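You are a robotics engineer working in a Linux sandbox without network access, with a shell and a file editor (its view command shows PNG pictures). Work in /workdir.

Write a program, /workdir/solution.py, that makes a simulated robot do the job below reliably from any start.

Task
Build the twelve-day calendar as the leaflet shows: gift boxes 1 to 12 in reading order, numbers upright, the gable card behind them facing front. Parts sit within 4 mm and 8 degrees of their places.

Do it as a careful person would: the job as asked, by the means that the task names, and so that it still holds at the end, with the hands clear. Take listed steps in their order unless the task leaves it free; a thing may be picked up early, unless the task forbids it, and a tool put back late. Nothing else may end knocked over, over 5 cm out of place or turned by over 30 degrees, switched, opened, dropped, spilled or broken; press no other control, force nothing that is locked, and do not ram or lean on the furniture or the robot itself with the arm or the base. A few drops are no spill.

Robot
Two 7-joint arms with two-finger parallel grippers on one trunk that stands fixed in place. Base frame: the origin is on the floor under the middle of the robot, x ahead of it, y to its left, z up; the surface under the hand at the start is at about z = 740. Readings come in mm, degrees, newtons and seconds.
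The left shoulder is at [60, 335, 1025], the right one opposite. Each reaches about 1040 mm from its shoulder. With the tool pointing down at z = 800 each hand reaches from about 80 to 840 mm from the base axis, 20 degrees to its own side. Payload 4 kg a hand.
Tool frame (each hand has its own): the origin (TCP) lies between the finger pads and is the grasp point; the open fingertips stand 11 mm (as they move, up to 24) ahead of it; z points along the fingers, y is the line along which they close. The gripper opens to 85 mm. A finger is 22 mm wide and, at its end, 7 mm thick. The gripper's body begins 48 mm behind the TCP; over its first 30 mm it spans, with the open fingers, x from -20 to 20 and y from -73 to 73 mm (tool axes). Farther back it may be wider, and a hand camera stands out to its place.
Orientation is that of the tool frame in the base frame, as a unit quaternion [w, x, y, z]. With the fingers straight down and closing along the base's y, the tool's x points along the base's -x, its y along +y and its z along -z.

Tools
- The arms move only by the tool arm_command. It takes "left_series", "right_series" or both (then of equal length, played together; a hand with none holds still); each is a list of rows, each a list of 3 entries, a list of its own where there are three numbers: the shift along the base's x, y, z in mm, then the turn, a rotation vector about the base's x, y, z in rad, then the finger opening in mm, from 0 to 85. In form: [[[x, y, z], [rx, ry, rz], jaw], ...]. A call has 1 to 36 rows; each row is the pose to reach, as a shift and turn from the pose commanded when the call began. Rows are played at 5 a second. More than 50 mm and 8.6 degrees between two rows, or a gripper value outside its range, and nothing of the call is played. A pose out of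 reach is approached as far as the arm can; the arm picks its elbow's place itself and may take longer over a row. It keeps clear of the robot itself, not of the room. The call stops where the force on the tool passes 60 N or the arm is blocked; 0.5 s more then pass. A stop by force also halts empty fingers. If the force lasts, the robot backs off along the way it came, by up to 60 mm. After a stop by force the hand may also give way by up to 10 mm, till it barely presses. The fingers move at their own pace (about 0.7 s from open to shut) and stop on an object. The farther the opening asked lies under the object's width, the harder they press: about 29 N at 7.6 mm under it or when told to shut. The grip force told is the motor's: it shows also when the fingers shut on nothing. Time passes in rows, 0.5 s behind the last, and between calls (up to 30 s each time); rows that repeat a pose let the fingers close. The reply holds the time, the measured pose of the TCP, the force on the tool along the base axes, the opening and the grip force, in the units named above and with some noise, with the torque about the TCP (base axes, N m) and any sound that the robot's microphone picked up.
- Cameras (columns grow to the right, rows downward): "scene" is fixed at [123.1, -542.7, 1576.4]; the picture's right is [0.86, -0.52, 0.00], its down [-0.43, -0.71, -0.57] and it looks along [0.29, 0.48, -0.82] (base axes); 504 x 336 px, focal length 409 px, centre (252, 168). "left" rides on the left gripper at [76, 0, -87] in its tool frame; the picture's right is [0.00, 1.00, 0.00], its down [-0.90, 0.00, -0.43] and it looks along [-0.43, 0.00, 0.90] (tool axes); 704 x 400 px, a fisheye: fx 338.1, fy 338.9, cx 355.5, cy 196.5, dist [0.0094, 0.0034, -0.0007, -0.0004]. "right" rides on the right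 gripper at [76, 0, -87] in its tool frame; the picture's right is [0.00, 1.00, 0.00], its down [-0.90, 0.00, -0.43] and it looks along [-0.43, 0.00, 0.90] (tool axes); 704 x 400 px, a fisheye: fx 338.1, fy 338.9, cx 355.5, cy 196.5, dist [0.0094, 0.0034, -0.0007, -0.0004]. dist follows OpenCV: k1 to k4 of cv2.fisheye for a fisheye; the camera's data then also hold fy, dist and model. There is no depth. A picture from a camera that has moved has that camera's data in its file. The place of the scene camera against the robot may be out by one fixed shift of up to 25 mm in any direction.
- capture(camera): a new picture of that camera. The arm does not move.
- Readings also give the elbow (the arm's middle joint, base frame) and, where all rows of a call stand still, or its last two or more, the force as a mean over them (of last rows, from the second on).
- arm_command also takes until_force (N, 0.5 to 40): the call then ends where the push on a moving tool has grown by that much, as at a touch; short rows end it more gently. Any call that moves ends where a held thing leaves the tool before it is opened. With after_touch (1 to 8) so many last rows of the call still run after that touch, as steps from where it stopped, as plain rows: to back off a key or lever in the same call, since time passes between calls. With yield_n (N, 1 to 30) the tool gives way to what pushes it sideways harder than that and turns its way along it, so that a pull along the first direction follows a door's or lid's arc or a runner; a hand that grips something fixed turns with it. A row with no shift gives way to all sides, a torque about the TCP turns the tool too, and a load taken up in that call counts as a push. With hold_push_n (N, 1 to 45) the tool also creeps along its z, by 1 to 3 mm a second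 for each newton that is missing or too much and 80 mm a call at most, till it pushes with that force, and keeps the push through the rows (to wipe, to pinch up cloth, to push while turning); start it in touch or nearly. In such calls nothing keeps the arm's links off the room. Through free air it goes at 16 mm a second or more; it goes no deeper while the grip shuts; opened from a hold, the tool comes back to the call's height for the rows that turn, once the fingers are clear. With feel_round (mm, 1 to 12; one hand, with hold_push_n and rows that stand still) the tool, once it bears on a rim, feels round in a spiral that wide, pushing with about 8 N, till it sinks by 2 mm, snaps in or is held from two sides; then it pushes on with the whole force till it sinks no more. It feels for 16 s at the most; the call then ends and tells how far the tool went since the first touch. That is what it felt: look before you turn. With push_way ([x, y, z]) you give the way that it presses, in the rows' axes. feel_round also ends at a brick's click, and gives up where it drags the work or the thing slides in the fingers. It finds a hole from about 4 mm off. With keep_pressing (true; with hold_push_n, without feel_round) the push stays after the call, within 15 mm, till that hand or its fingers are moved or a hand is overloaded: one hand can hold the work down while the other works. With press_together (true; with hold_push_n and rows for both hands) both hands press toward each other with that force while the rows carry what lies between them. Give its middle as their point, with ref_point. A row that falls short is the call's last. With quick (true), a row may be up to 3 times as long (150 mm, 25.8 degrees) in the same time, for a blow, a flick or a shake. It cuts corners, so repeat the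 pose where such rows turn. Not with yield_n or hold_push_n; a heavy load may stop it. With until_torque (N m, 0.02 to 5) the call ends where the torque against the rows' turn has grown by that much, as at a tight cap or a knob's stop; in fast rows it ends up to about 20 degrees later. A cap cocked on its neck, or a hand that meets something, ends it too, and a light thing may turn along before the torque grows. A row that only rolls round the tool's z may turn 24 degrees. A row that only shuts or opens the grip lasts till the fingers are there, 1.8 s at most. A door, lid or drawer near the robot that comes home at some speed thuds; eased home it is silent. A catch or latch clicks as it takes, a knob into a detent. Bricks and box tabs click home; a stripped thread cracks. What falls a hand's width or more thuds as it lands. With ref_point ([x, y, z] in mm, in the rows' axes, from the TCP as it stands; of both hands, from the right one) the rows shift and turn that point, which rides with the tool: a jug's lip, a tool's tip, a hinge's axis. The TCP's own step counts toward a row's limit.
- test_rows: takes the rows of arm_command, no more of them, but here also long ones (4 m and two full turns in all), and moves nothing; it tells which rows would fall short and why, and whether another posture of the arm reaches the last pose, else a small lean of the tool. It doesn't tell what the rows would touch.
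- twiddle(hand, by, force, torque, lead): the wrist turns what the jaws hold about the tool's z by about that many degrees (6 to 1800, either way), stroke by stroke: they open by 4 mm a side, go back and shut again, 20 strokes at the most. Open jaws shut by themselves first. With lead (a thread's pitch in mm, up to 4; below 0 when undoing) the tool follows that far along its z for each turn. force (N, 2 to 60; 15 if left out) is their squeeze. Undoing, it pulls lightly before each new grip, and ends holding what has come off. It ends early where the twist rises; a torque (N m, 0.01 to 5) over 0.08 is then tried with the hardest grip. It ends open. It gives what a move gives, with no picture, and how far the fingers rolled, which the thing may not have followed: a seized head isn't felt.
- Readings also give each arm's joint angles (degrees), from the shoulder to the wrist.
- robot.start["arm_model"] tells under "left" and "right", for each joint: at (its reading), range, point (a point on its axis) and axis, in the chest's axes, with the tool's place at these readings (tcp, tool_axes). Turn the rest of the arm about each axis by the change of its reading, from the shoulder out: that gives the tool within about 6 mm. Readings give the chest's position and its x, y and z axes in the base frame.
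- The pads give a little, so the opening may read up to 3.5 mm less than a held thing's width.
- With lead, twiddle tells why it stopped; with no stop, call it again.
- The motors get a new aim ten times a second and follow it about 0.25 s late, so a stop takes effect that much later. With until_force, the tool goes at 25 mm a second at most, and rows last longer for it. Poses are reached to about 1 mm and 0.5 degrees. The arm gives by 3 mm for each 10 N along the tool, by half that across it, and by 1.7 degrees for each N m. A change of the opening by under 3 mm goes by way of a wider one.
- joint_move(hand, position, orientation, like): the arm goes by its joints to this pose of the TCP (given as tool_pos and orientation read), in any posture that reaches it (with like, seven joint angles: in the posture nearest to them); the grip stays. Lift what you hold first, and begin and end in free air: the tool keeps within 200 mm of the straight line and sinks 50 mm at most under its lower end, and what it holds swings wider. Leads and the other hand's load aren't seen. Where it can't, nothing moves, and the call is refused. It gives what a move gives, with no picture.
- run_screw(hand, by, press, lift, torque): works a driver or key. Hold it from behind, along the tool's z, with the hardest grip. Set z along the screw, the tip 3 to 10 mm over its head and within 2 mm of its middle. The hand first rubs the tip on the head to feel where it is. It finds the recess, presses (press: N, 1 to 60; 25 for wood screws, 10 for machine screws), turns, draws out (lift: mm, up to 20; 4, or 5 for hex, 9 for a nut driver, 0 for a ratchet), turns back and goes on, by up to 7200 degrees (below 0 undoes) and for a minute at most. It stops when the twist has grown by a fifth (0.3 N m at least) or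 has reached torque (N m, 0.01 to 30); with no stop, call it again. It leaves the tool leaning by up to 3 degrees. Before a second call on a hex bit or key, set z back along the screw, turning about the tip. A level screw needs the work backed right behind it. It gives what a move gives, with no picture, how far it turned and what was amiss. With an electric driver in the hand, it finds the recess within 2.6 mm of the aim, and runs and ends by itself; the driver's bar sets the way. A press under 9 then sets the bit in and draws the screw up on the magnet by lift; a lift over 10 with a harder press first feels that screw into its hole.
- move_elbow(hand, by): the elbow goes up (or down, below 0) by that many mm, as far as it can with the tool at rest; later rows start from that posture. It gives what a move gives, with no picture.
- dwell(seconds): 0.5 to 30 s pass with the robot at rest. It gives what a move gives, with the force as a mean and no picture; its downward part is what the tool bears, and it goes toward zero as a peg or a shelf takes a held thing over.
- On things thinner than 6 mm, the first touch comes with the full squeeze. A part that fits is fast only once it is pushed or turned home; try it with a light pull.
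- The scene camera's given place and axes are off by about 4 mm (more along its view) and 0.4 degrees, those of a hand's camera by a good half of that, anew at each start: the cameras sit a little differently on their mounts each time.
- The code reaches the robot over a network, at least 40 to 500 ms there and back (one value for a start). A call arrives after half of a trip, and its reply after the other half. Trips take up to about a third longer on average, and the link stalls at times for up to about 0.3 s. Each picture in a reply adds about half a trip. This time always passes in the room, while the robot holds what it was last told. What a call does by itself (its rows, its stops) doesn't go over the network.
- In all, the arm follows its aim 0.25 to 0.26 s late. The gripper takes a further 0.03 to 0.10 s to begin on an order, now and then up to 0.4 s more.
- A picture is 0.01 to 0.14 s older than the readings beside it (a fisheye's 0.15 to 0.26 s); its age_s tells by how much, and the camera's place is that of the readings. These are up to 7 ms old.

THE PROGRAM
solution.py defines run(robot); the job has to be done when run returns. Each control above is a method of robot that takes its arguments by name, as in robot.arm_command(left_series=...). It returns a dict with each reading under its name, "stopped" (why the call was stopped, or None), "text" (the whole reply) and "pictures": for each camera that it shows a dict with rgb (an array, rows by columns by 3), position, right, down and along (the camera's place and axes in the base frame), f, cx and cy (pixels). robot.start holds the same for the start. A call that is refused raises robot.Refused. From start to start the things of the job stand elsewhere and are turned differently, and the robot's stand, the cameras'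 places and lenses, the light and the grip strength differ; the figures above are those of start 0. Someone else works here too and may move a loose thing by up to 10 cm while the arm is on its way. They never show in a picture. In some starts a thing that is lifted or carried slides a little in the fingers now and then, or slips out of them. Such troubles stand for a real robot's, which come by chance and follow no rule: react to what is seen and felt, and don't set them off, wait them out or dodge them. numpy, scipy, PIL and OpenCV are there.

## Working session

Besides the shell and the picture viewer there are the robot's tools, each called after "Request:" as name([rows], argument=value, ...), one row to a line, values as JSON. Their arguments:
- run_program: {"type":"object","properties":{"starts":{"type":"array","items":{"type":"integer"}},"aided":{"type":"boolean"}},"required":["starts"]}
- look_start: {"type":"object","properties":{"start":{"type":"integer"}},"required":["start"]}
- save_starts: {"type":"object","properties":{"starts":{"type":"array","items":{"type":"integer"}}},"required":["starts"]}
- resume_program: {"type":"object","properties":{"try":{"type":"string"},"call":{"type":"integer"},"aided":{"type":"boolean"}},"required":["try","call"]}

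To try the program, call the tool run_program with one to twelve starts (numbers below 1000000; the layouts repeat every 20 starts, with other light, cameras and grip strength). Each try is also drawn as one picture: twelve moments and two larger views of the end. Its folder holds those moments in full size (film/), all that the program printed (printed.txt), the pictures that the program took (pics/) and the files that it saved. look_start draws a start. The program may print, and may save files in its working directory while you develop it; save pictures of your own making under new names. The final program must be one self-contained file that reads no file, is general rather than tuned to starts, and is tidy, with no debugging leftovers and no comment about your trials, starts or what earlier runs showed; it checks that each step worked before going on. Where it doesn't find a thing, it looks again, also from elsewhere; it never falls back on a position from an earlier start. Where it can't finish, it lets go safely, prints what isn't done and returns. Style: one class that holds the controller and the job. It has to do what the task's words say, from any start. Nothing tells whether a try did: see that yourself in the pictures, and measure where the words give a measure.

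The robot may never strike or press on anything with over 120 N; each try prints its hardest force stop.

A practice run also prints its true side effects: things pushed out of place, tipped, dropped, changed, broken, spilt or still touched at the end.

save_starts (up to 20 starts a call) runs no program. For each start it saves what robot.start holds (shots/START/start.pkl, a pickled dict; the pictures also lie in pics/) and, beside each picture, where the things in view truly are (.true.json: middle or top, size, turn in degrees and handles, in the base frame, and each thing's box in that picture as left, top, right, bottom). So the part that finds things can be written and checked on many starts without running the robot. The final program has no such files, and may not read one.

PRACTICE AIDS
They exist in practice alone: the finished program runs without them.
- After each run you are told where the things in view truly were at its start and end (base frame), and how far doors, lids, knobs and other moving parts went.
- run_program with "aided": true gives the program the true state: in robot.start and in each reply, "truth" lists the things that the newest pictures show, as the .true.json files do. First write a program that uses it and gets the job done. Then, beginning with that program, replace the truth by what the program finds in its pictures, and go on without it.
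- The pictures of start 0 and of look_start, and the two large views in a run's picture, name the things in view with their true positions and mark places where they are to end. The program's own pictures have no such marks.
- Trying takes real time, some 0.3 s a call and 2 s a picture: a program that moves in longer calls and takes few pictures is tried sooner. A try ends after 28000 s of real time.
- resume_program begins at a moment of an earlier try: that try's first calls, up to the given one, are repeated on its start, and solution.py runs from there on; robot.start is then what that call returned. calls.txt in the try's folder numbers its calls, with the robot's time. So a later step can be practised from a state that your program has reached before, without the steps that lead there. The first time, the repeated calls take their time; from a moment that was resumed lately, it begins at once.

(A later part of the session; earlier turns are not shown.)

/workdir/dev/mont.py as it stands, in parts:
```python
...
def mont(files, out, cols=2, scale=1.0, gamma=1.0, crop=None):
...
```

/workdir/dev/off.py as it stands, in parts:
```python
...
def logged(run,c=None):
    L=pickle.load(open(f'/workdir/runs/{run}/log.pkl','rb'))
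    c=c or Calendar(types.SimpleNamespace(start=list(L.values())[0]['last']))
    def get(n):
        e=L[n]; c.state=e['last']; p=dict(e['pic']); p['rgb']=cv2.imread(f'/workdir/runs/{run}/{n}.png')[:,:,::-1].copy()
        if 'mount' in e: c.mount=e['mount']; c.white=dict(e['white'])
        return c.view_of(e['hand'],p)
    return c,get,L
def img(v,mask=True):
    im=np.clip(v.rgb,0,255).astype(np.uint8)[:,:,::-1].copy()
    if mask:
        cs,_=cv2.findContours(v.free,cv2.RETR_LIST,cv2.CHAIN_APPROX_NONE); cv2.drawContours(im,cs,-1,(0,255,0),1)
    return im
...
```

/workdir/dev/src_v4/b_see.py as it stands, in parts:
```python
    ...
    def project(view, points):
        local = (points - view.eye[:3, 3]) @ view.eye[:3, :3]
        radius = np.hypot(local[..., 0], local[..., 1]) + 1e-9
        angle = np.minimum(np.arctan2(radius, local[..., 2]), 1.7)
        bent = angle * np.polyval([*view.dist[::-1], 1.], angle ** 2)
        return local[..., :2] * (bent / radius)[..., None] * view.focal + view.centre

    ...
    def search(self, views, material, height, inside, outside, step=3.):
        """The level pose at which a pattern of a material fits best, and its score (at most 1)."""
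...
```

Request:
run_program(starts=[100,101,102,103,104,105,106,107,108,109,110,111])

```text
start 100: the program ran to its end; ended at 630 s after 333 calls; force stops 0; side effects: none; picture: runs/017_start100/film.png
truly, at the start (base frame, mm): calendar frame middle [521.0, -61.0, 764.0], turned -89.0 degrees; long divider middle [500.0, 194.0, 773.0], turned -89.0 degrees; long divider middle [550.0, 194.0, 773.0], turned -89.0 degrees; short divider middle [350.0, 191.0, 773.0], turned -89.0 degrees; short divider middle [400.0, 192.0, 773.0], turned -89.0 degrees; short divider middle [450.0, 193.0, 773.0], turned -89.0 degrees; gable card middle [600.0, 195.0, 812.0], turned -89.0 degrees; gift box middle [599.0, -315.0, 769.0], turned -94.0 degrees; gift box middle [440.0, -398.0, 769.0], turned -89.0 degrees; gift box middle [367.0, -113.0, 769.0], turned 91.0 degrees; gift box middle [519.0, -316.0, 769.0], turned -90.0 degrees; gift box middle [353.0, -264.0, 769.0], turned -85.0 degrees; gift box middle [438.0, -238.0, 769.0], turned -91.0 degrees; gift box middle [600.0, -395.0, 769.0], turned -176.0 degrees; gift box middle [520.0, -396.0, 769.0], turned -92.0 degrees; gift box middle [439.0, -318.0, 769.0], turned -87.0 degrees
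truly, at the end (base frame, mm): calendar frame middle [519.0, -65.0, 764.0], turned -89.0 degrees; long divider middle [537.0, -64.0, 767.0], turned -88.0 degrees; long divider middle [488.0, -66.0, 767.0], turned -88.0 degrees; short divider middle [514.0, -114.0, 767.0], turned 2.0 degrees; short divider middle [513.0, -65.0, 767.0], turned -178.0 degrees; short divider middle [511.0, -16.0, 767.0], turned -179.0 degrees; gable card middle [596.0, -63.0, 806.0], turned -89.0 degrees; gift box middle [561.0, 8.0, 775.0], turned -88.0 degrees; gift box middle [561.0, -40.0, 775.0], turned -88.0 degrees; gift box middle [563.0, -88.0, 775.0], turned -89.0 degrees; gift box middle [565.0, -137.0, 775.0], turned -89.0 degrees; gift box middle [511.0, 9.0, 775.0], turned -89.0 degrees; gift box middle [512.0, -40.0, 775.0], turned -90.0 degrees; gift box middle [513.0, -91.0, 775.0], turned -88.0 degrees; gift box middle [514.0, -139.0, 775.0], turned -88.0 degrees; gift box middle [462.0, 6.0, 775.0], turned -88.0 degrees
The calendar is built.

start 101: the program ran to its end; ended at 654 s after 373 calls; force stops 0; side effects: none; picture: runs/017_start101/film.png
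truly, at the start (base frame, mm): calendar frame middle [636.0, 125.0, 764.0], turned -89.0 degrees; long divider middle [615.0, 380.0, 773.0], turned -89.0 degrees; long divider middle [665.0, 381.0, 773.0], turned -89.0 degrees; short divider middle [465.0, 378.0, 773.0], turned -89.0 degrees; short divider middle [515.0, 378.0, 773.0], turned -89.0 degrees; short divider middle [565.0, 379.0, 773.0], turned -89.0 degrees; gable card middle [715.0, 382.0, 812.0], turned -89.0 degrees; gift box middle [727.0, -117.0, 769.0], turned 178.0 degrees; gift box middle [556.0, -211.0, 769.0], turned -89.0 degrees; gift box middle [466.0, 62.0, 769.0], turned 6.0 degrees; gift box middle [634.0, -130.0, 769.0], turned -90.0 degrees; gift box middle [485.0, -77.0, 769.0], turned 155.0 degrees; gift box middle [553.0, -51.0, 769.0], turned -91.0 degrees; gift box middle [716.0, -208.0, 769.0], turned -176.0 degrees; gift box middle [636.0, -210.0, 769.0], turned -92.0 degrees; gift box middle [554.0, -131.0, 769.0], turned -87.0 degrees
truly, at the end (base frame, mm): calendar frame middle [634.0, 125.0, 764.0], turned -88.0 degrees; long divider middle [653.0, 126.0, 767.0], turned -88.0 degrees; long divider middle [603.0, 124.0, 767.0], turned -88.0 degrees; short divider middle [629.0, 76.0, 767.0], turned -178.0 degrees; short divider middle [628.0, 125.0, 767.0], turned -178.0 degrees; short divider middle [626.0, 174.0, 767.0], turned -178.0 degrees; gable card middle [711.0, 127.0, 806.0], turned -88.0 degrees; gift box middle [674.0, 200.0, 775.0], turned -88.0 degrees; gift box middle [677.0, 152.0, 775.0], turned -88.0 degrees; gift box middle [679.0, 102.0, 775.0], turned -88.0 degrees; gift box middle [680.0, 54.0, 775.0], turned -88.0 degrees; gift box middle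 [625.0, 199.0, 775.0], turned -88.0 degrees; gift box middle [628.0, 150.0, 775.0], turned -88.0 degrees; gift box middle [629.0, 100.0, 775.0], turned -90.0 degrees; gift box middle [631.0, 51.0, 775.0], turned -89.0 degrees; gift box middle [577.0, 197.0, 775.0], turned -88.0 degrees
The calendar is built.

start 102: the program ran to its end; ended at 630 s after 356 calls; force stops 0; side effects: none; picture: runs/017_start102/film.png
truly, at the start (base frame, mm): calendar frame middle [623.0, 76.0, 764.0], turned -90.0 degrees; long divider middle [604.0, 331.0, 773.0], turned -90.0 degrees; long divider middle [654.0, 332.0, 773.0], turned -90.0 degrees; short divider middle [454.0, 330.0, 773.0], turned -90.0 degrees; short divider middle [504.0, 330.0, 773.0], turned -90.0 degrees; short divider middle [554.0, 331.0, 773.0], turned -90.0 degrees; gable card middle [704.0, 332.0, 812.0], turned -90.0 degrees; gift box middle [699.0, -178.0, 769.0], turned -95.0 degrees; gift box middle [541.0, -275.0, 769.0], turned -143.0 degrees; gift box middle [462.0, -6.0, 769.0], turned 62.0 degrees; gift box middle [619.0, -179.0, 769.0], turned -91.0 degrees; gift box middle [453.0, -125.0, 769.0], turned -86.0 degrees; gift box middle [538.0, -99.0, 769.0], turned -92.0 degrees; gift box middle [689.0, -256.0, 769.0], turned 24.0 degrees; gift box middle [619.0, -259.0, 769.0], turned -93.0 degrees; gift box middle [539.0, -179.0, 769.0], turned -88.0 degrees
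truly, at the end (base frame, mm): calendar frame middle [622.0, 76.0, 764.0], turned -90.0 degrees; long divider middle [640.0, 76.0, 767.0], turned -90.0 degrees; long divider middle [591.0, 76.0, 767.0], turned -90.0 degrees; short divider middle [616.0, 27.0, 767.0], turned -180.0 degrees; short divider middle [616.0, 76.0, 767.0], turned -180.0 degrees; short divider middle [615.0, 125.0, 767.0], turned -180.0 degrees; gable card middle [699.0, 77.0, 806.0], turned -90.0 degrees; gift box middle [664.0, 149.0, 775.0], turned -90.0 degrees; gift box middle [663.0, 99.0, 775.0], turned -90.0 degrees; gift box middle [666.0, 52.0, 775.0], turned -90.0 degrees; gift box middle [665.0, 2.0, 775.0], turned -90.0 degrees; gift box middle [615.0, 149.0, 775.0], turned -89.0 degrees; gift box middle [615.0, 100.0, 775.0], turned -90.0 degrees; gift box middle [616.0, 51.0, 775.0], turned -88.0 degrees; gift box middle [616.0, 2.0, 775.0], turned -89.0 degrees; gift box middle [567.0, 150.0, 775.0], turned -90.0 degrees
The calendar is built.

start 103: the program ran to its end; ended at 635 s after 344 calls; force stops 0; side effects: none; picture: runs/017_start103/film.png
truly, at the start (base frame, mm): calendar frame middle [561.0, -53.0, 764.0], turned 103.0 degrees; long divider middle [569.0, 189.0, 773.0], turned -93.0 degrees; long divider middle [619.0, 187.0, 773.0], turned -93.0 degrees; short divider middle [420.0, 196.0, 773.0], turned -93.0 degrees; short divider middle [470.0, 194.0, 773.0], turned -93.0 degrees; short divider middle [520.0, 191.0, 773.0], turned -93.0 degrees; gable card middle [669.0, 184.0, 812.0], turned -93.0 degrees; gift box middle [636.0, -325.0, 769.0], turned -98.0 degrees; gift box middle [472.0, -397.0, 769.0], turned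 -93.0 degrees; gift box middle [400.0, -119.0, 769.0], turned 2.0 degrees; gift box middle [571.0, -313.0, 769.0], turned 1.0 degrees; gift box middle [394.0, -258.0, 769.0], turned -89.0 degrees; gift box middle [480.0, -237.0, 769.0], turned -95.0 degrees; gift box middle [632.0, -405.0, 769.0], turned -180.0 degrees; gift box middle [557.0, -382.0, 769.0], turned 132.0 degrees; gift box middle [479.0, -298.0, 769.0], turned 70.0 degrees
truly, at the end (base frame, mm): calendar frame middle [563.0, -53.0, 764.0], turned 102.0 degrees; long divider middle [545.0, -57.0, 767.0], turned -78.0 degrees; long divider middle [593.0, -46.0, 767.0], turned -78.0 degrees; short divider middle [559.0, -3.0, 767.0], turned -168.0 degrees; short divider middle [569.0, -52.0, 767.0], turned -168.0 degrees; short divider middle [579.0, -99.0, 767.0], turned -168.0 degrees; gable card middle [488.0, -68.0, 806.0], turned 102.0 degrees; gift box middle [535.0, -133.0, 775.0], turned 102.0 degrees; gift box middle [525.0, -86.0, 775.0], turned 102.0 degrees; gift box middle [515.0, -39.0, 775.0], turned 102.0 degrees; gift box middle [507.0, 11.0, 775.0], turned 103.0 degrees; gift box middle [583.0, -125.0, 775.0], turned 101.0 degrees; gift box middle [574.0, -76.0, 775.0], turned 101.0 degrees; gift box middle [564.0, -26.0, 775.0], turned 100.0 degrees; gift box middle [555.0, 20.0, 775.0], turned 102.0 degrees; gift box middle [633.0, -113.0, 775.0], turned 102.0 degrees
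The calendar is built.

start 104: the program ran to its end; ended at 716 s after 330 calls; force stops 0; side effects: none; picture: runs/017_start104/film.png
truly, at the start (base frame, mm): calendar frame middle [532.0, 9.0, 764.0], turned 164.0 degrees; long divider middle [517.0, 281.0, 773.0], turned -91.0 degrees; long divider middle [567.0, 281.0, 773.0], turned -91.0 degrees; short divider middle [367.0, 284.0, 773.0], turned -91.0 degrees; short divider middle [417.0, 283.0, 773.0], turned -91.0 degrees; short divider middle [467.0, 282.0, 773.0], turned -91.0 degrees; gable card middle [617.0, 280.0, 812.0], turned -91.0 degrees; gift box middle [600.0, -230.0, 769.0], turned -96.0 degrees; gift box middle [439.0, -308.0, 769.0], turned -91.0 degrees; gift box middle [369.0, -109.0, 769.0], turned 88.0 degrees; gift box middle [520.0, -229.0, 769.0], turned -92.0 degrees; gift box middle [356.0, -171.0, 769.0], turned -87.0 degrees; gift box middle [441.0, -148.0, 769.0], turned -93.0 degrees; gift box middle [599.0, -310.0, 769.0], turned -178.0 degrees; gift box middle [519.0, -309.0, 769.0], turned -94.0 degrees; gift box middle [440.0, -228.0, 769.0], turned -89.0 degrees
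truly, at the end (base frame, mm): calendar frame middle [536.0, 10.0, 764.0], turned 164.0 degrees; long divider middle [530.0, -8.0, 767.0], turned 164.0 degrees; long divider middle [544.0, 39.0, 767.0], turned 164.0 degrees; short divider middle [490.0, 30.0, 767.0], turned -107.0 degrees; short divider middle [537.0, 16.0, 767.0], turned -106.0 degrees; short divider middle [584.0, 2.0, 767.0], turned -106.0 degrees; gable card middle [514.0, -64.0, 806.0], turned 163.0 degrees; gift box middle [593.0, -51.0, 775.0], turned 164.0 degrees; gift box middle [546.0, -39.0, 775.0], turned 163.0 degrees; gift box middle [500.0, -24.0, 775.0], turned 164.0 degrees; gift box middle [453.0, -11.0, 775.0], turned 164.0 degrees; gift box middle [607.0, -3.0, 775.0], turned 164.0 degrees; gift box middle [561.0, 9.0, 775.0], turned 163.0 degrees; gift box middle [512.0, 23.0, 775.0], turned 163.0 degrees; gift box middle [467.0, 37.0, 775.0], turned 164.0 degrees; gift box middle [621.0, 42.0, 775.0], turned 162.0 degrees
The calendar is built.

start 105: the program ran to its end; ended at 671 s after 343 calls; force stops 0; side effects: none; picture: runs/017_start105/film.png
truly, at the start (base frame, mm): calendar frame middle [583.0, -14.0, 764.0], turned -89.0 degrees; long divider middle [561.0, 241.0, 773.0], turned -89.0 degrees; long divider middle [611.0, 242.0, 773.0], turned -89.0 degrees; short divider middle [411.0, 237.0, 773.0], turned -89.0 degrees; short divider middle [461.0, 239.0, 773.0], turned -89.0 degrees; short divider middle [511.0, 240.0, 773.0], turned -89.0 degrees; gable card middle [661.0, 243.0, 812.0], turned -89.0 degrees; gift box middle [663.0, -267.0, 769.0], turned -94.0 degrees; gift box middle [505.0, -351.0, 769.0], turned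 -89.0 degrees; gift box middle [413.0, -78.0, 769.0], turned 6.0 degrees; gift box middle [568.0, -259.0, 769.0], turned -124.0 degrees; gift box middle [417.0, -218.0, 769.0], turned -85.0 degrees; gift box middle [501.0, -191.0, 769.0], turned -91.0 degrees; gift box middle [665.0, -347.0, 769.0], turned -176.0 degrees; gift box middle [585.0, -349.0, 769.0], turned -92.0 degrees; gift box middle [503.0, -271.0, 769.0], turned -87.0 degrees
truly, at the end (base frame, mm): calendar frame middle [585.0, -15.0, 764.0], turned -88.0 degrees; long divider middle [603.0, -15.0, 767.0], turned -88.0 degrees; long divider middle [555.0, -16.0, 767.0], turned -88.0 degrees; short divider middle [580.0, -64.0, 767.0], turned -178.0 degrees; short divider middle [579.0, -16.0, 767.0], turned -178.0 degrees; short divider middle [577.0, 34.0, 767.0], turned -178.0 degrees; gable card middle [662.0, -13.0, 806.0], turned -88.0 degrees; gift box middle [626.0, 61.0, 775.0], turned -88.0 degrees; gift box middle [628.0, 11.0, 775.0], turned -88.0 degrees; gift box middle [630.0, -38.0, 775.0], turned -88.0 degrees; gift box middle [631.0, -87.0, 775.0], turned -88.0 degrees; gift box middle [577.0, 59.0, 775.0], turned -88.0 degrees; gift box middle [579.0, 9.0, 775.0], turned -88.0 degrees; gift box middle [580.0, -40.0, 775.0], turned -88.0 degrees; gift box middle [582.0, -88.0, 775.0], turned -90.0 degrees; gift box middle [528.0, 57.0, 775.0], turned -88.0 degrees
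The calendar is built.

start 106: the program ran to its end; ended at 636 s after 337 calls; force stops 0; side effects: none; picture: runs/017_start106/film.png
truly, at the start (base frame, mm): calendar frame middle [577.0, 68.0, 764.0], turned -91.0 degrees; long divider middle [567.0, 324.0, 773.0], turned -91.0 degrees; long divider middle [617.0, 322.0, 773.0], turned -91.0 degrees; short divider middle [417.0, 328.0, 773.0], turned -91.0 degrees; short divider middle [467.0, 326.0, 773.0], turned -91.0 degrees; short divider middle [517.0, 325.0, 773.0], turned -91.0 degrees; gable card middle [667.0, 321.0, 812.0], turned -91.0 degrees; gift box middle [644.0, -188.0, 769.0], turned -96.0 degrees; gift box middle [482.0, -264.0, 769.0], turned -91.0 degrees; gift box middle [402.0, -20.0, 769.0], turned 76.0 degrees; gift box middle [564.0, -186.0, 769.0], turned -92.0 degrees; gift box middle [401.0, -127.0, 769.0], turned -87.0 degrees; gift box middle [486.0, -104.0, 769.0], turned -93.0 degrees; gift box middle [642.0, -268.0, 769.0], turned -178.0 degrees; gift box middle [547.0, -253.0, 769.0], turned -54.0 degrees; gift box middle [484.0, -184.0, 769.0], turned -89.0 degrees
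truly, at the end (base frame, mm): calendar frame middle [575.0, 66.0, 764.0], turned -91.0 degrees; long divider middle [593.0, 66.0, 767.0], turned -91.0 degrees; long divider middle [545.0, 67.0, 767.0], turned -91.0 degrees; short divider middle [568.0, 17.0, 767.0], turned 179.0 degrees; short divider middle [569.0, 67.0, 767.0], turned 179.0 degrees; short divider middle [570.0, 116.0, 767.0], turned 179.0 degrees; gable card middle [652.0, 66.0, 806.0], turned -91.0 degrees; gift box middle [619.0, 140.0, 775.0], turned -91.0 degrees; gift box middle [618.0, 90.0, 775.0], turned -92.0 degrees; gift box middle [620.0, 41.0, 775.0], turned -91.0 degrees; gift box middle [617.0, -9.0, 775.0], turned -91.0 degrees; gift box middle [570.0, 141.0, 775.0], turned -91.0 degrees; gift box middle [570.0, 91.0, 775.0], turned -91.0 degrees; gift box middle [569.0, 41.0, 775.0], turned -91.0 degrees; gift box middle [567.0, -6.0, 775.0], turned -90.0 degrees; gift box middle [523.0, 141.0, 775.0], turned -91.0 degrees
The calendar is built.

start 107: the program ran to its end; ended at 715 s after 338 calls; force stops 0; side effects: none; picture: runs/017_start107/film.png
truly, at the start (base frame, mm): calendar frame middle [577.0, -85.0, 764.0], turned -88.0 degrees; long divider middle [552.0, 170.0, 773.0], turned -88.0 degrees; long divider middle [602.0, 171.0, 773.0], turned -88.0 degrees; short divider middle [402.0, 165.0, 773.0], turned -88.0 degrees; short divider middle [452.0, 166.0, 773.0], turned -88.0 degrees; short divider middle [502.0, 168.0, 773.0], turned -88.0 degrees; gable card middle [652.0, 173.0, 812.0], turned -88.0 degrees; gift box middle [659.0, -337.0, 769.0], turned -93.0 degrees; gift box middle [502.0, -422.0, 769.0], turned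 -88.0 degrees; gift box middle [407.0, -185.0, 769.0], turned -19.0 degrees; gift box middle [579.0, -340.0, 769.0], turned -89.0 degrees; gift box middle [412.0, -290.0, 769.0], turned -84.0 degrees; gift box middle [496.0, -262.0, 769.0], turned -90.0 degrees; gift box middle [662.0, -417.0, 769.0], turned -175.0 degrees; gift box middle [582.0, -420.0, 769.0], turned -91.0 degrees; gift box middle [510.0, -340.0, 769.0], turned 87.0 degrees
truly, at the end (base frame, mm): calendar frame middle [576.0, -86.0, 764.0], turned -88.0 degrees; long divider middle [595.0, -85.0, 767.0], turned -88.0 degrees; long divider middle [546.0, -87.0, 767.0], turned -88.0 degrees; short divider middle [572.0, -135.0, 767.0], turned 2.0 degrees; short divider middle [570.0, -86.0, 767.0], turned -178.0 degrees; short divider middle [568.0, -37.0, 767.0], turned -178.0 degrees; gable card middle [653.0, -83.0, 806.0], turned -88.0 degrees; gift box middle [617.0, -10.0, 775.0], turned -88.0 degrees; gift box middle [618.0, -60.0, 775.0], turned -88.0 degrees; gift box middle [621.0, -108.0, 775.0], turned -88.0 degrees; gift box middle [622.0, -158.0, 775.0], turned -88.0 degrees; gift box middle [568.0, -12.0, 775.0], turned -88.0 degrees; gift box middle [570.0, -62.0, 775.0], turned -87.0 degrees; gift box middle [570.0, -109.0, 775.0], turned -88.0 degrees; gift box middle [573.0, -160.0, 775.0], turned -88.0 degrees; gift box middle [518.0, -14.0, 775.0], turned -89.0 degrees
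The calendar is built.

start 108: the program ran to its end; ended at 652 s after 346 calls; force stops 0; side effects: none; picture: runs/017_start108/film.png
truly, at the start (base frame, mm): calendar frame middle [622.0, 21.0, 764.0], turned -89.0 degrees; long divider middle [601.0, 276.0, 773.0], turned -89.0 degrees; long divider middle [651.0, 277.0, 773.0], turned -89.0 degrees; short divider middle [451.0, 273.0, 773.0], turned -89.0 degrees; short divider middle [501.0, 274.0, 773.0], turned -89.0 degrees; short divider middle [551.0, 275.0, 773.0], turned -89.0 degrees; gable card middle [701.0, 278.0, 812.0], turned -89.0 degrees; gift box middle [693.0, -237.0, 769.0], turned 154.0 degrees; gift box middle [543.0, -315.0, 769.0], turned -89.0 degrees; gift box middle [445.0, -107.0, 769.0], turned -170.0 degrees; gift box middle [621.0, -234.0, 769.0], turned -90.0 degrees; gift box middle [455.0, -182.0, 769.0], turned -85.0 degrees; gift box middle [540.0, -155.0, 769.0], turned -91.0 degrees; gift box middle [703.0, -312.0, 769.0], turned -176.0 degrees; gift box middle [608.0, -330.0, 769.0], turned -137.0 degrees; gift box middle [541.0, -235.0, 769.0], turned -87.0 degrees
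truly, at the end (base frame, mm): calendar frame middle [621.0, 21.0, 764.0], turned -89.0 degrees; long divider middle [640.0, 21.0, 767.0], turned -89.0 degrees; long divider middle [591.0, 20.0, 767.0], turned -89.0 degrees; short divider middle [616.0, -28.0, 767.0], turned -179.0 degrees; short divider middle [615.0, 20.0, 767.0], turned -179.0 degrees; short divider middle [615.0, 70.0, 767.0], turned -179.0 degrees; gable card middle [698.0, 22.0, 806.0], turned -89.0 degrees; gift box middle [664.0, 95.0, 775.0], turned -89.0 degrees; gift box middle [663.0, 47.0, 775.0], turned -88.0 degrees; gift box middle [665.0, -4.0, 775.0], turned -89.0 degrees; gift box middle [667.0, -53.0, 775.0], turned -88.0 degrees; gift box middle [613.0, 94.0, 775.0], turned -89.0 degrees; gift box middle [615.0, 46.0, 775.0], turned -88.0 degrees; gift box middle [616.0, -5.0, 775.0], turned -89.0 degrees; gift box middle [617.0, -53.0, 775.0], turned -87.0 degrees; gift box middle [566.0, 94.0, 775.0], turned -89.0 degrees
The calendar is built.

start 109: the program ran to its end; ended at 778 s after 348 calls; force stops 0; side effects: none; picture: runs/017_start109/film.png
truly, at the start (base frame, mm): calendar frame middle [564.0, 58.0, 764.0], turned 2.0 degrees; long divider middle [546.0, 261.0, 773.0], turned -88.0 degrees; long divider middle [596.0, 262.0, 773.0], turned -88.0 degrees; short divider middle [396.0, 255.0, 773.0], turned -88.0 degrees; short divider middle [446.0, 257.0, 773.0], turned -88.0 degrees; short divider middle [496.0, 259.0, 773.0], turned -88.0 degrees; gable card middle [646.0, 264.0, 812.0], turned -88.0 degrees; gift box middle [654.0, -246.0, 769.0], turned -93.0 degrees; gift box middle [497.0, -332.0, 769.0], turned -88.0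 degrees; gift box middle [391.0, -87.0, 769.0], turned -42.0 degrees; gift box middle [574.0, -249.0, 769.0], turned -89.0 degrees; gift box middle [407.0, -200.0, 769.0], turned -84.0 degrees; gift box middle [491.0, -172.0, 769.0], turned -90.0 degrees; gift box middle [657.0, -326.0, 769.0], turned -175.0 degrees; gift box middle [577.0, -329.0, 769.0], turned -91.0 degrees; gift box middle [494.0, -252.0, 769.0], turned -86.0 degrees
truly, at the end (base frame, mm): calendar frame middle [565.0, 58.0, 764.0], turned 2.0 degrees; long divider middle [564.0, 76.0, 767.0], turned -178.0 degrees; long divider middle [566.0, 27.0, 767.0], turned -178.0 degrees; short divider middle [614.0, 53.0, 767.0], turned -88.0 degrees; short divider middle [564.0, 51.0, 767.0], turned -88.0 degrees; short divider middle [516.0, 50.0, 767.0], turned -88.0 degrees; gable card middle [563.0, 135.0, 806.0], turned 2.0 degrees; gift box middle [489.0, 97.0, 775.0], turned 2.0 degrees; gift box middle [538.0, 101.0, 775.0], turned 2.0 degrees; gift box middle [588.0, 103.0, 775.0], turned 2.0 degrees; gift box middle [637.0, 104.0, 775.0], turned 2.0 degrees; gift box middle [493.0, 48.0, 775.0], turned 2.0 degrees; gift box middle [541.0, 51.0, 775.0], turned 2.0 degrees; gift box middle [590.0, 53.0, 775.0], turned 1.0 degrees; gift box middle [637.0, 54.0, 775.0], turned 2.0 degrees; gift box middle [494.0, 1.0, 775.0], turned 2.0 degrees
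The calendar is built.

start 110: the program ran to its end; ended at 309 s after 134 calls; force stops 0; side effects: none; picture: runs/017_start110/film.png
truly, at the start (base frame, mm): calendar frame middle [550.0, -69.0, 764.0], turned 0.0 degrees; long divider middle [497.0, 182.0, 773.0], turned -87.0 degrees; long divider middle [547.0, 184.0, 773.0], turned -87.0 degrees; short divider middle [348.0, 176.0, 773.0], turned -87.0 degrees; short divider middle [398.0, 178.0, 773.0], turned -87.0 degrees; short divider middle [448.0, 180.0, 773.0], turned -87.0 degrees; gable card middle [597.0, 187.0, 812.0], turned -87.0 degrees; gift box middle [610.0, -323.0, 769.0], turned -92.0 degrees; gift box middle [453.0, -410.0, 769.0], turned -87.0 degrees; gift box middle [356.0, -139.0, 769.0], turned 8.0 degrees; gift box middle [544.0, -327.0, 769.0], turned 9.0 degrees; gift box middle [363.0, -279.0, 769.0], turned -83.0 degrees; gift box middle [446.0, -250.0, 769.0], turned -89.0 degrees; gift box middle [613.0, -403.0, 769.0], turned -174.0 degrees; gift box middle [533.0, -407.0, 769.0], turned -90.0 degrees; gift box middle [466.0, -315.0, 769.0], turned 103.0 degrees
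truly, at the end (base frame, mm): calendar frame middle [551.0, -70.0, 764.0], turned 1.0 degrees; long divider middle [551.0, -51.0, 767.0], turned -179.0 degrees; long divider middle [552.0, -100.0, 767.0], turned -179.0 degrees; short divider middle [427.0, 113.0, 761.0], turned -89.0 degrees; short divider middle [551.0, -76.0, 767.0], turned -89.0 degrees; short divider middle [503.0, -76.0, 767.0], turned -89.0 degrees; gable card middle [601.0, 187.0, 812.0], turned -88.0 degrees; gift box middle [610.0, -323.0, 769.0], turned -92.0 degrees; gift box middle [453.0, -410.0, 769.0], turned -87.0 degrees; gift box middle [356.0, -139.0, 769.0], turned 8.0 degrees; gift box middle [544.0, -327.0, 769.0], turned 9.0 degrees; gift box middle [363.0, -279.0, 769.0], turned -83.0 degrees; gift box middle [446.0, -250.0, 769.0], turned -89.0 degrees; gift box middle [613.0, -403.0, 769.0], turned -174.0 degrees; gift box middle [533.0, -407.0, 769.0], turned -90.0 degrees; gift box middle [466.0, -315.0, 769.0], turned 103.0 degrees
Stopped: a short divider could not be taken from the rack. Not done: short divider 3, box 1, box 2, box 3, box 4, box 5, box 6, box 7, box 8, box 9, box 10, box 11, box 12, gable card

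start 111: the program ran to its end; ended at 585 s after 333 calls; force stops 0; side effects: none; picture: runs/017_start111/film.png
truly, at the start (base frame, mm): calendar frame middle [487.0, -54.0, 764.0], turned -85.0 degrees; long divider middle [451.0, 204.0, 773.0], turned -89.0 degrees; long divider middle [501.0, 205.0, 773.0], turned -89.0 degrees; short divider middle [301.0, 202.0, 773.0], turned -89.0 degrees; short divider middle [351.0, 203.0, 773.0], turned -89.0 degrees; short divider middle [401.0, 203.0, 773.0], turned -89.0 degrees; gable card middle [551.0, 205.0, 812.0], turned -89.0 degrees; gift box middle [548.0, -305.0, 769.0], turned -94.0 degrees; gift box middle [389.0, -387.0, 769.0], turned -89.0 degrees; gift box middle [305.0, -164.0, 769.0], turned 81.0 degrees; gift box middle [468.0, -306.0, 769.0], turned -90.0 degrees; gift box middle [303.0, -253.0, 769.0], turned -85.0 degrees; gift box middle [387.0, -227.0, 769.0], turned -91.0 degrees; gift box middle [568.0, -383.0, 769.0], turned 115.0 degrees; gift box middle [454.0, -370.0, 769.0], turned -111.0 degrees; gift box middle [388.0, -307.0, 769.0], turned -87.0 degrees
truly, at the end (base frame, mm): calendar frame middle [487.0, -53.0, 764.0], turned -85.0 degrees; long divider middle [506.0, -51.0, 767.0], turned -85.0 degrees; long divider middle [457.0, -55.0, 767.0], turned -85.0 degrees; short divider middle [485.0, -102.0, 767.0], turned 5.0 degrees; short divider middle [481.0, -54.0, 767.0], turned -175.0 degrees; short divider middle [477.0, -5.0, 767.0], turned -175.0 degrees; gable card middle [564.0, -46.0, 806.0], turned -85.0 degrees; gift box middle [523.0, 23.0, 775.0], turned -85.0 degrees; gift box middle [527.0, -25.0, 775.0], turned -85.0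 degrees; gift box middle [533.0, -73.0, 775.0], turned -85.0 degrees; gift box middle [537.0, -123.0, 775.0], turned -85.0 degrees; gift box middle [475.0, 19.0, 775.0], turned -85.0 degrees; gift box middle [481.0, -30.0, 775.0], turned -85.0 degrees; gift box middle [484.0, -79.0, 775.0], turned -85.0 degrees; gift box middle [488.0, -126.0, 775.0], turned -85.0 degrees; gift box middle [427.0, 15.0, 775.0], turned -85.0 degrees
The calendar is built.
```

```bash
cd /workdir
ls runs/017_start110 runs/017_start110/pics | head -80; tail -40 runs/017_start110/calls.txt | cut -c1-200
```

```text
runs/017_start110:
calls.txt
film
film.png
pics
printed.txt
solution.py

runs/017_start110/pics:
000_left.json
000_left.png
000_right.json
000_right.png
000_scene.json
000_scene.png
006_left.json
006_left.png
008_right.json
008_right.png
013_right.json
013_right.png
015_right.json
015_right.png
019_right.json
019_right.png
022_right.json
022_right.png
026_left.json
026_left.png
028_left.json
028_left.png
032_left.json
032_left.png
035_left.json
035_left.png
037_left.json
037_left.png
048_left.json
048_left.png
061_left.json
061_left.png
071_left.json
071_left.png
084_left.json
084_left.png
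093_left.json
093_left.png
105_left.json
105_left.png
115_left.json
115_left.png
127_left.json
127_left.png
138_left.json
138_left.png
140_left.json
140_left.png
143_left.json
143_left.png
145_left.json
145_left.png
147_left.json
147_left.png
149_left.json
149_left.png
152_left.json
152_left.png
154_left.json
154_left.png
156_left.json
156_left.png
158_left.json
158_left.png
160_left.json
160_left.png
163_left.json
163_left.png
95 232.8 s arm_command
96 236.1 s arm_command
97 237.3 s arm_command
98 238.8 s arm_command
99 241.6 s arm_command
100 242.0 s capture
101 246.3 s arm_command
102 247.6 s arm_command
103 249.8 s arm_command
104 251.7 s arm_command
105 253.2 s arm_command
106 254.6 s arm_command
107 257.1 s arm_command
108 258.4 s arm_command
109 261.8 s arm_command
110 262.2 s capture
111 264.1 s arm_command
112 264.5 s capture
113 269.0 s arm_command
114 269.4 s capture
115 273.9 s arm_command
116 274.3 s capture
117 276.2 s arm_command
118 276.5 s capture
119 280.6 s arm_command
120 281.0 s capture
121 285.2 s arm_command
122 285.6 s capture
123 287.5 s arm_command
124 287.8 s capture
125 291.9 s arm_command
126 292.3 s capture
127 296.5 s arm_command
128 296.9 s capture
129 298.8 s arm_command
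130 299.2 s capture
131 303.2 s arm_command
132 303.6 s capture
133 305.5 s arm_command
134 309.2 s arm_command
```

View /workdir/runs/017_start110/film.png

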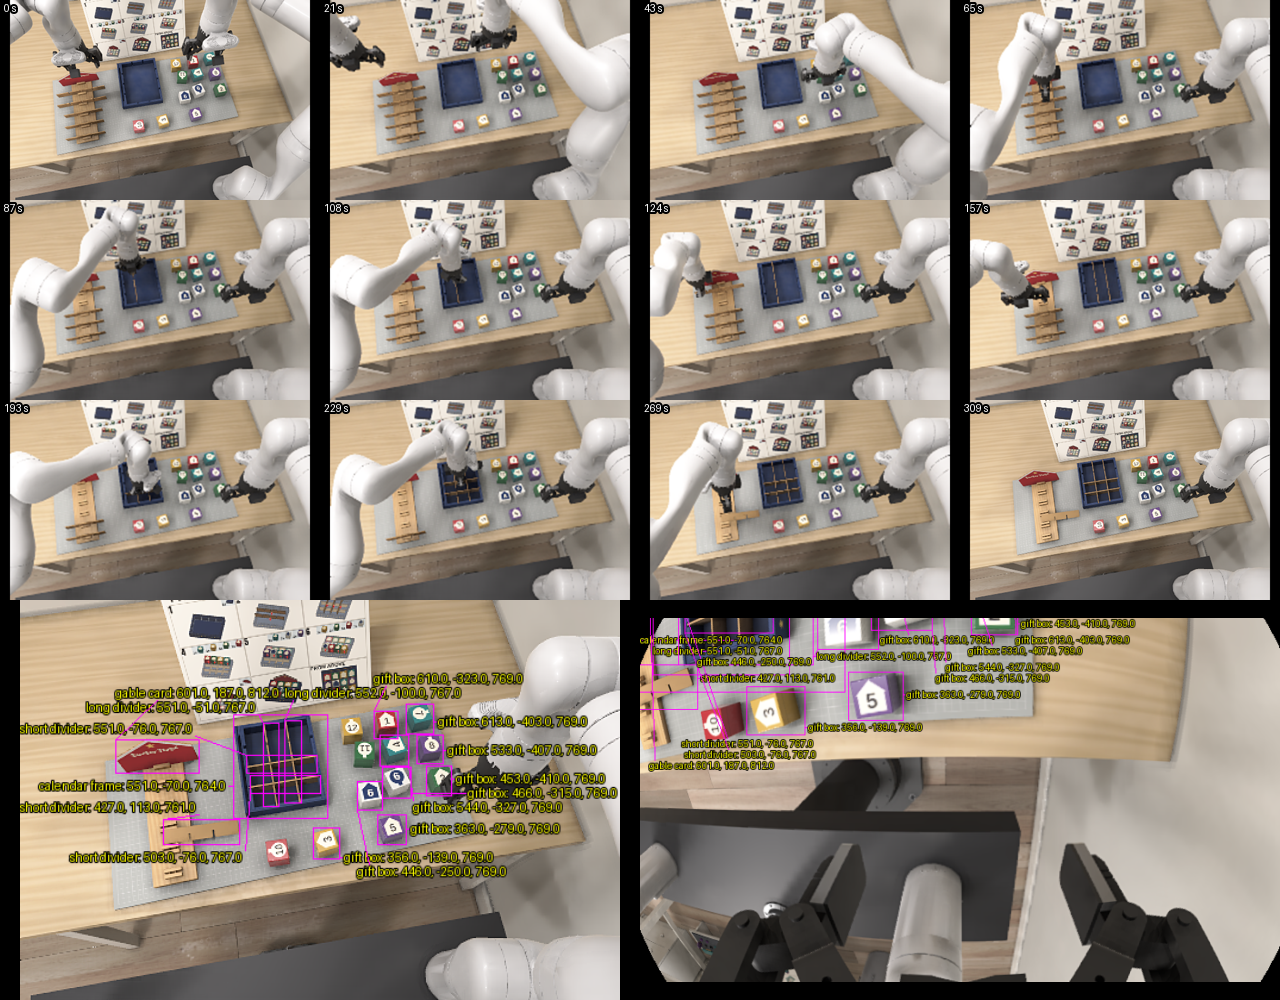

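View /workdir/runs/017_start109/film.png

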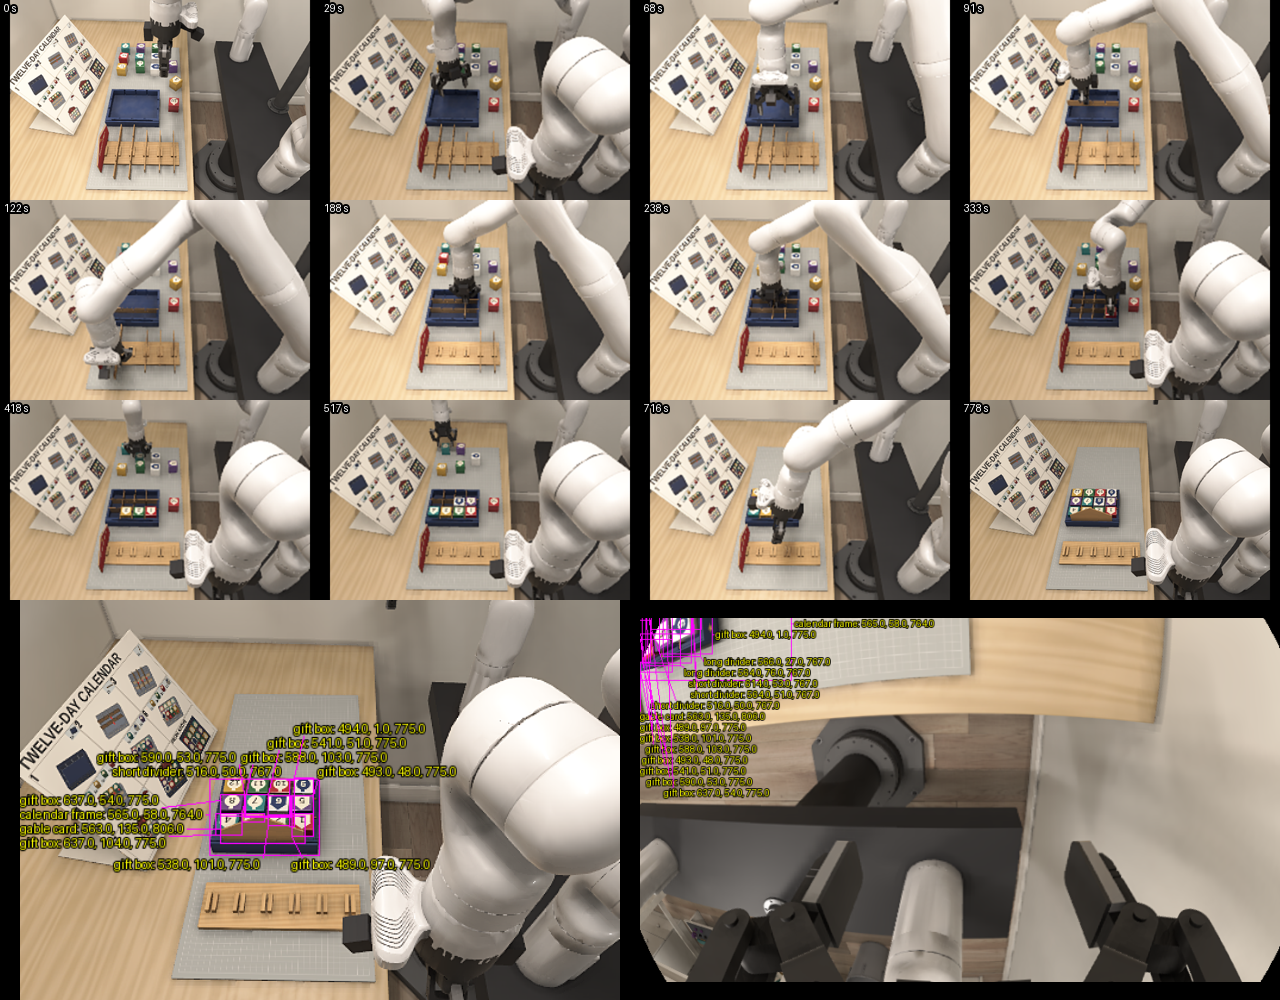

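```bash
cd /workdir; ls runs | tr '\n' ' '; grep -h -A1 LANDED runs/016_*/out.txt | grep -v '^--' | grep LANDED | cut -c1-170
```

```text
002_start1 003_start0 004_start0 005_start0 005_start1 006_start0 009_start0 010_start0 010_start1 010_start2 010_start3 011_start10 011_start11 011_start4 011_start5 011_start6 011_start7 011_start8 011_start9 012_start4 013_start0 013_start1 013_start12 013_start13 013_start14 013_start15 013_start16 013_start17 013_start18 013_start19 013_start2 013_start3 014_start24 014_start25 014_start26 014_start27 014_start28 014_start29 014_start30 014_start31 014_start38 014_start44 014_start47 014_start52 015_start40 015_start41 015_start42 015_start43 015_start45 015_start46 015_start48 015_start49 015_start50 015_start53 015_start56 015_start57 016_start20 016_start21 016_start22 016_start23 016_start32 016_start33 016_start34 016_start35 016_start36 016_start37 017_start100 017_start101 017_start102 017_start103 017_start104 017_start105 017_start106 017_start107 017_start108 017_start109 017_start110 017_start111 #44 100s LANDED 3 (long divider (513.00 106.00 788.00) tilt 9 yaw -89.00 (758.00 818.00)) 6
#71 155s LANDED 4 (long divider (508.00 24.00 794.00) tilt 16 yaw -88.00 (752.00 837.00)) 6
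#96 204s LANDED 2 (short divider (443.00 40.00 788.00) tilt 100 yaw -148.00 (761.00 815.00)) 6
#123 261s LANDED 1 (short divider (508.00 -49.00 783.00) tilt 12 yaw -176.00 (752.00 814.00)) 6
#148 308s LANDED 0 (short divider (388.00 107.00 785.00) tilt 11 yaw -65.00 (758.00 812.00)) 6
#175 364s LANDED 5 (gable card (655.00 193.00 757.00) tilt 106 yaw -89.00 (740.00 773.00)) 6
#78 158s LANDED 2 (short divider (617.00 215.00 797.00) tilt 0 yaw -160.00 (782.00 812.00)) 6
#102 198s LANDED 1 (short divider (576.00 242.00 775.00) tilt 114 yaw -148.00 (746.00 805.00)) 6
#126 237s LANDED 0 (short divider (517.00 303.00 761.00) tilt 103 yaw -109.00 (746.00 777.00)) 6
#154 282s LANDED 5 (gable card (659.00 304.00 779.00) tilt 91 yaw -79.00 (769.00 790.00)) 6
#43 95s LANDED 3 (long divider (633.00 132.00 788.00) tilt 12 yaw -90.00 (752.00 825.00)) 6
#70 151s LANDED 4 (long divider (613.00 162.00 794.00) tilt 16 yaw -89.00 (752.00 837.00)) 6
#94 195s LANDED 2 (short divider (570.00 265.00 762.00) tilt 85 yaw -104.00 (746.00 778.00)) 6
#118 240s LANDED 1 (short divider (527.00 246.00 760.00) tilt 85 yaw -120.00 (746.00 774.00)) 6
#146 288s LANDED 0 (short divider (465.00 304.00 773.00) tilt 0 yaw -98.00 (758.00 788.00)) 6
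#171 336s LANDED 5 (gable card (743.00 217.00 763.00) tilt 113 yaw -93.00 (726.00 799.00)) 6
#44 108s LANDED 3 (long divider (552.00 3.00 788.00) tilt 13 yaw -81.00 (752.00 825.00)) 6
#72 172s LANDED 4 (long divider (577.00 -40.00 770.00) tilt 90 yaw -78.00 (752.00 787.00)) 6
#99 232s LANDED 2 (short divider (567.00 76.00 780.00) tilt 73 yaw -120.00 (745.00 815.00)) 6
#125 293s LANDED 1 (short divider (536.00 48.00 797.00) tilt 72 yaw -149.00 (778.00 817.00)) 6
#149 342s LANDED 0 (short divider (449.00 162.00 766.00) tilt 74 yaw -93.00 (746.00 786.00)) 6
#173 391s LANDED 5 (gable card (575.00 154.00 772.00) tilt 90 yaw -164.00 (770.00 773.00)) 6
#42 85s LANDED 3 (long divider (584.00 237.00 788.00) tilt 9 yaw -91.00 (758.00 819.00)) 6
#67 130s LANDED 4 (long divider (589.00 211.00 791.00) tilt 11 yaw -92.00 (758.00 825.00)) 6
#92 172s LANDED 2 (short divider (514.00 273.00 763.00) tilt 86 yaw -113.00 (746.00 781.00)) 6
#116 212s LANDED 1 (short divider (519.00 249.00 761.00) tilt 99 yaw -120.00 (746.00 777.00)) 6
#144 256s LANDED 0 (short divider (474.00 236.00 760.00) tilt 90 yaw -115.00 (746.00 774.00)) 6
#173 304s LANDED 5 (gable card (704.00 128.00 766.00) tilt 117 yaw -98.00 (735.00 797.00)) 6
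#43 96s LANDED 3 (long divider (483.00 168.00 791.00) tilt 10 yaw -91.00 (758.00 824.00)) 6
#69 147s LANDED 4 (long divider (503.00 159.00 779.00) tilt 90 yaw -92.00 (758.00 799.00)) 6
#94 195s LANDED 2 (short divider (469.00 109.00 791.00) tilt 101 yaw -171.00 (785.00 796.00)) 6
#118 240s LANDED 1 (short divider (395.00 173.00 754.00) tilt 87 yaw -128.00 (746.00 761.00)) 6
#146 291s LANDED 0 (short divider (379.00 188.00 756.00) tilt 87 yaw -119.00 (749.00 764.00)) 6
#174 344s LANDED 5 (gable card (605.00 116.00 766.00) tilt 117 yaw -93.00 (739.00 792.00)) 6
#43 87s LANDED 3 (long divider (563.00 94.00 775.00) tilt 90 yaw -97.00 (752.00 799.00)) 6
#69 135s LANDED 4 (long divider (531.00 183.00 780.00) tilt 90 yaw -96.00 (770.00 791.00)) 6
#95 178s LANDED 2 (short divider (489.00 235.00 773.00) tilt 0 yaw -111.00 (758.00 788.00)) 6
#120 219s LANDED 1 (short divider (468.00 192.00 761.00) tilt 85 yaw -120.00 (746.00 777.00)) 6
#148 263s LANDED 0 (short divider (391.00 244.00 773.00) tilt 0 yaw -101.00 (758.00 788.00)) 6
#174 305s LANDED 5 (gable card (665.00 114.00 767.00) tilt 118 yaw -113.00 (718.00 816.00)) 6
#78 170s LANDED 2 (short divider (486.00 219.00 795.00) tilt 28 yaw -90.00 (745.00 844.00)) 6
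#102 215s LANDED 1 (short divider (396.00 355.00 773.00) tilt 0 yaw -90.00 (758.00 788.00)) 6
#126 260s LANDED 0 (short divider (574.00 159.00 783.00) tilt 90 yaw -93.00 (782.00 785.00)) 6
#150 305s LANDED 5 (gable card (552.00 158.00 787.00) tilt 90 yaw -16.00 (785.00 788.00)) 6
#44 103s LANDED 3 (long divider (617.00 3.00 783.00) tilt 9 yaw -101.00 (752.00 814.00)) 6
#68 149s LANDED 4 (long divider (659.00 206.00 790.00) tilt 4 yaw -92.00 (767.00 812.00)) 6
#92 195s LANDED 2 (short divider (572.00 194.00 771.00) tilt 8 yaw -108.00 (746.00 797.00)) 6
#116 241s LANDED 1 (short divider (552.00 170.00 761.00) tilt 90 yaw -118.00 (746.00 776.00)) 6
#144 292s LANDED 0 (short divider (462.00 252.00 785.00) tilt 0 yaw -92.00 (770.00 800.00)) 6
#168 341s LANDED 5 (gable card (602.00 44.00 779.00) tilt 89 yaw 163.00 (764.00 793.00)) 6
#42 89s LANDED 3 (long divider (515.00 279.00 788.00) tilt 88 yaw -131.00 (782.00 793.00)) 6
#66 133s LANDED 4 (long divider (535.00 192.00 787.00) tilt 6 yaw 167.00 (762.00 812.00)) 6
#90 177s LANDED 2 (short divider (521.00 278.00 787.00) tilt 21 yaw -97.00 (746.00 828.00)) 6
#114 221s LANDED 1 (short divider (380.00 392.00 766.00) tilt 117 yaw -89.00 (758.00 774.00)) 6
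#142 270s LANDED 0 (short divider (376.00 375.00 767.00) tilt 73 yaw -95.00 (759.00 776.00)) 6
#166 313s LANDED 5 (gable card (516.00 98.00 782.00) tilt 58 yaw 165.00 (752.00 812.00)) 6
```

```bash
cd /workdir; cat dev/mont.py; cat > dev/pcases.py <<'E'
from off import *
import re,os
IDX={3:0,4:1,0:2,1:3,2:4,5:5}
def plate_cases(pat='016_*'):
    out=[]
    for r in sorted(glob.glob('/workdir/runs/'+pat)):
        for l in open(r+'/out.txt'):
            m=re.search(r'PLATECASE (\d+) \((.*?)\)',l)
            if m: out.append((os.path.basename(r),int(m[1]),['p%03d'%int(x) for x in m[2].split()]))
    return out
def load_pcase(run,slot,ps):
    c,get,L=logged(run); views=[get(p) for p in ps]; e=L[ps[0]]
    for k in ('frame','rack','boxes','walls','seated','racked','work_area'): setattr(c,k,copy.deepcopy(e[k]))
    T=[t for t in L[ps[2]]['truth'] if 'divider' in t['name'] or 'card' in t['name']]
    return c,views,T,T[IDX[slot]],L
def crop(c, v, im, p, r=80, rx=None):
    rx=rx or r
    u = c.project(v, np.array(p)).astype(int).clip(0, [703, 399]); im = cv2.copyMakeBorder(im, r, r, rx, rx, 0)
    return im[u[1]:u[1] + 2 * r, u[0]:u[0] + 2 * rx]
if __name__=='__main__':
    ims=[]
    cs=plate_cases(); print(len(cs))
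    for run,slot,ps in cs[::5][:8]:
        c,views,T,t,L=load_pcase(run,slot,ps); print(run,slot,t)
        for v in views[:1]+views[3:6]: ims.append(crop(c,v,img(v,False),t['centre'],95,150))
    mont(ims,'/workdir/view/m.png',4,1,1)
E
cd dev; python3 pcases.py
```

```text
import sys, cv2, numpy as np
def mont(files, out, cols=2, scale=1.0, gamma=1.0, crop=None):
    ims=[]
    for f in files:
        im = cv2.imread(f) if isinstance(f,str) else f
        if crop: im = im[crop[1]:crop[3], crop[0]:crop[2]]
        if gamma!=1: im=(255*(im/255.)**gamma).astype(np.uint8)
        if scale!=1: im=cv2.resize(im,None,fx=scale,fy=scale,interpolation=cv2.INTER_CUBIC if scale>1 else cv2.INTER_AREA)
        ims.append(im)
    H=max(i.shape[0] for i in ims); W=max(i.shape[1] for i in ims)
    ims=[cv2.copyMakeBorder(i,0,H-i.shape[0],0,W-i.shape[1],cv2.BORDER_CONSTANT) for i in ims]
    while len(ims)%cols: ims.append(np.zeros_like(ims[0]))
    cv2.imwrite(out,np.vstack([np.hstack(ims[i:i+cols]) for i in range(0,len(ims),cols)]))
56
016_start20 3 {'name': 'long divider', 'centre': [513.0, 106.0, 788.0], 'size': [204.0, 3.0, 30.0], 'yaw': -89.0, 'tilt': 9, 'foot_top_z': [758.0, 818.0]}
016_start20 5 {'name': 'gable card', 'centre': [655.0, 193.0, 757.0], 'size': [160.0, 3.0, 108.0], 'yaw': -89.0, 'tilt': 106, 'foot_top_z': [740.0, 773.0]}
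016_start22 3 {'name': 'long divider', 'centre': [633.0, 132.0, 788.0], 'size': [204.0, 3.0, 30.0], 'yaw': -90.0, 'tilt': 12, 'foot_top_z': [752.0, 825.0]}
016_start22 5 {'name': 'gable card', 'centre': [743.0, 217.0, 763.0], 'size': [160.0, 3.0, 108.0], 'yaw': -93.0, 'tilt': 113, 'foot_top_z': [726.0, 799.0]}
016_start23 0 {'name': 'short divider', 'centre': [449.0, 162.0, 766.0], 'size': [154.0, 3.0, 30.0], 'yaw': -93.0, 'tilt': 74, 'foot_top_z': [746.0, 786.0]}
016_start32 1 {'name': 'short divider', 'centre': [519.0, 249.0, 761.0], 'size': [154.0, 3.0, 30.0], 'yaw': -120.0, 'tilt': 99, 'foot_top_z': [746.0, 777.0]}
016_start33 2 {'name': 'short divider', 'centre': [469.0, 109.0, 791.0], 'size': [154.0, 3.0, 30.0], 'yaw': -171.0, 'tilt': 101, 'foot_top_z': [785.0, 796.0]}
016_start34 4 {'name': 'long divider', 'centre': [531.0, 183.0, 780.0], 'size': [204.0, 3.0, 30.0], 'yaw': -96.0, 'tilt': 90, 'foot_top_z': [770.0, 791.0]}
```

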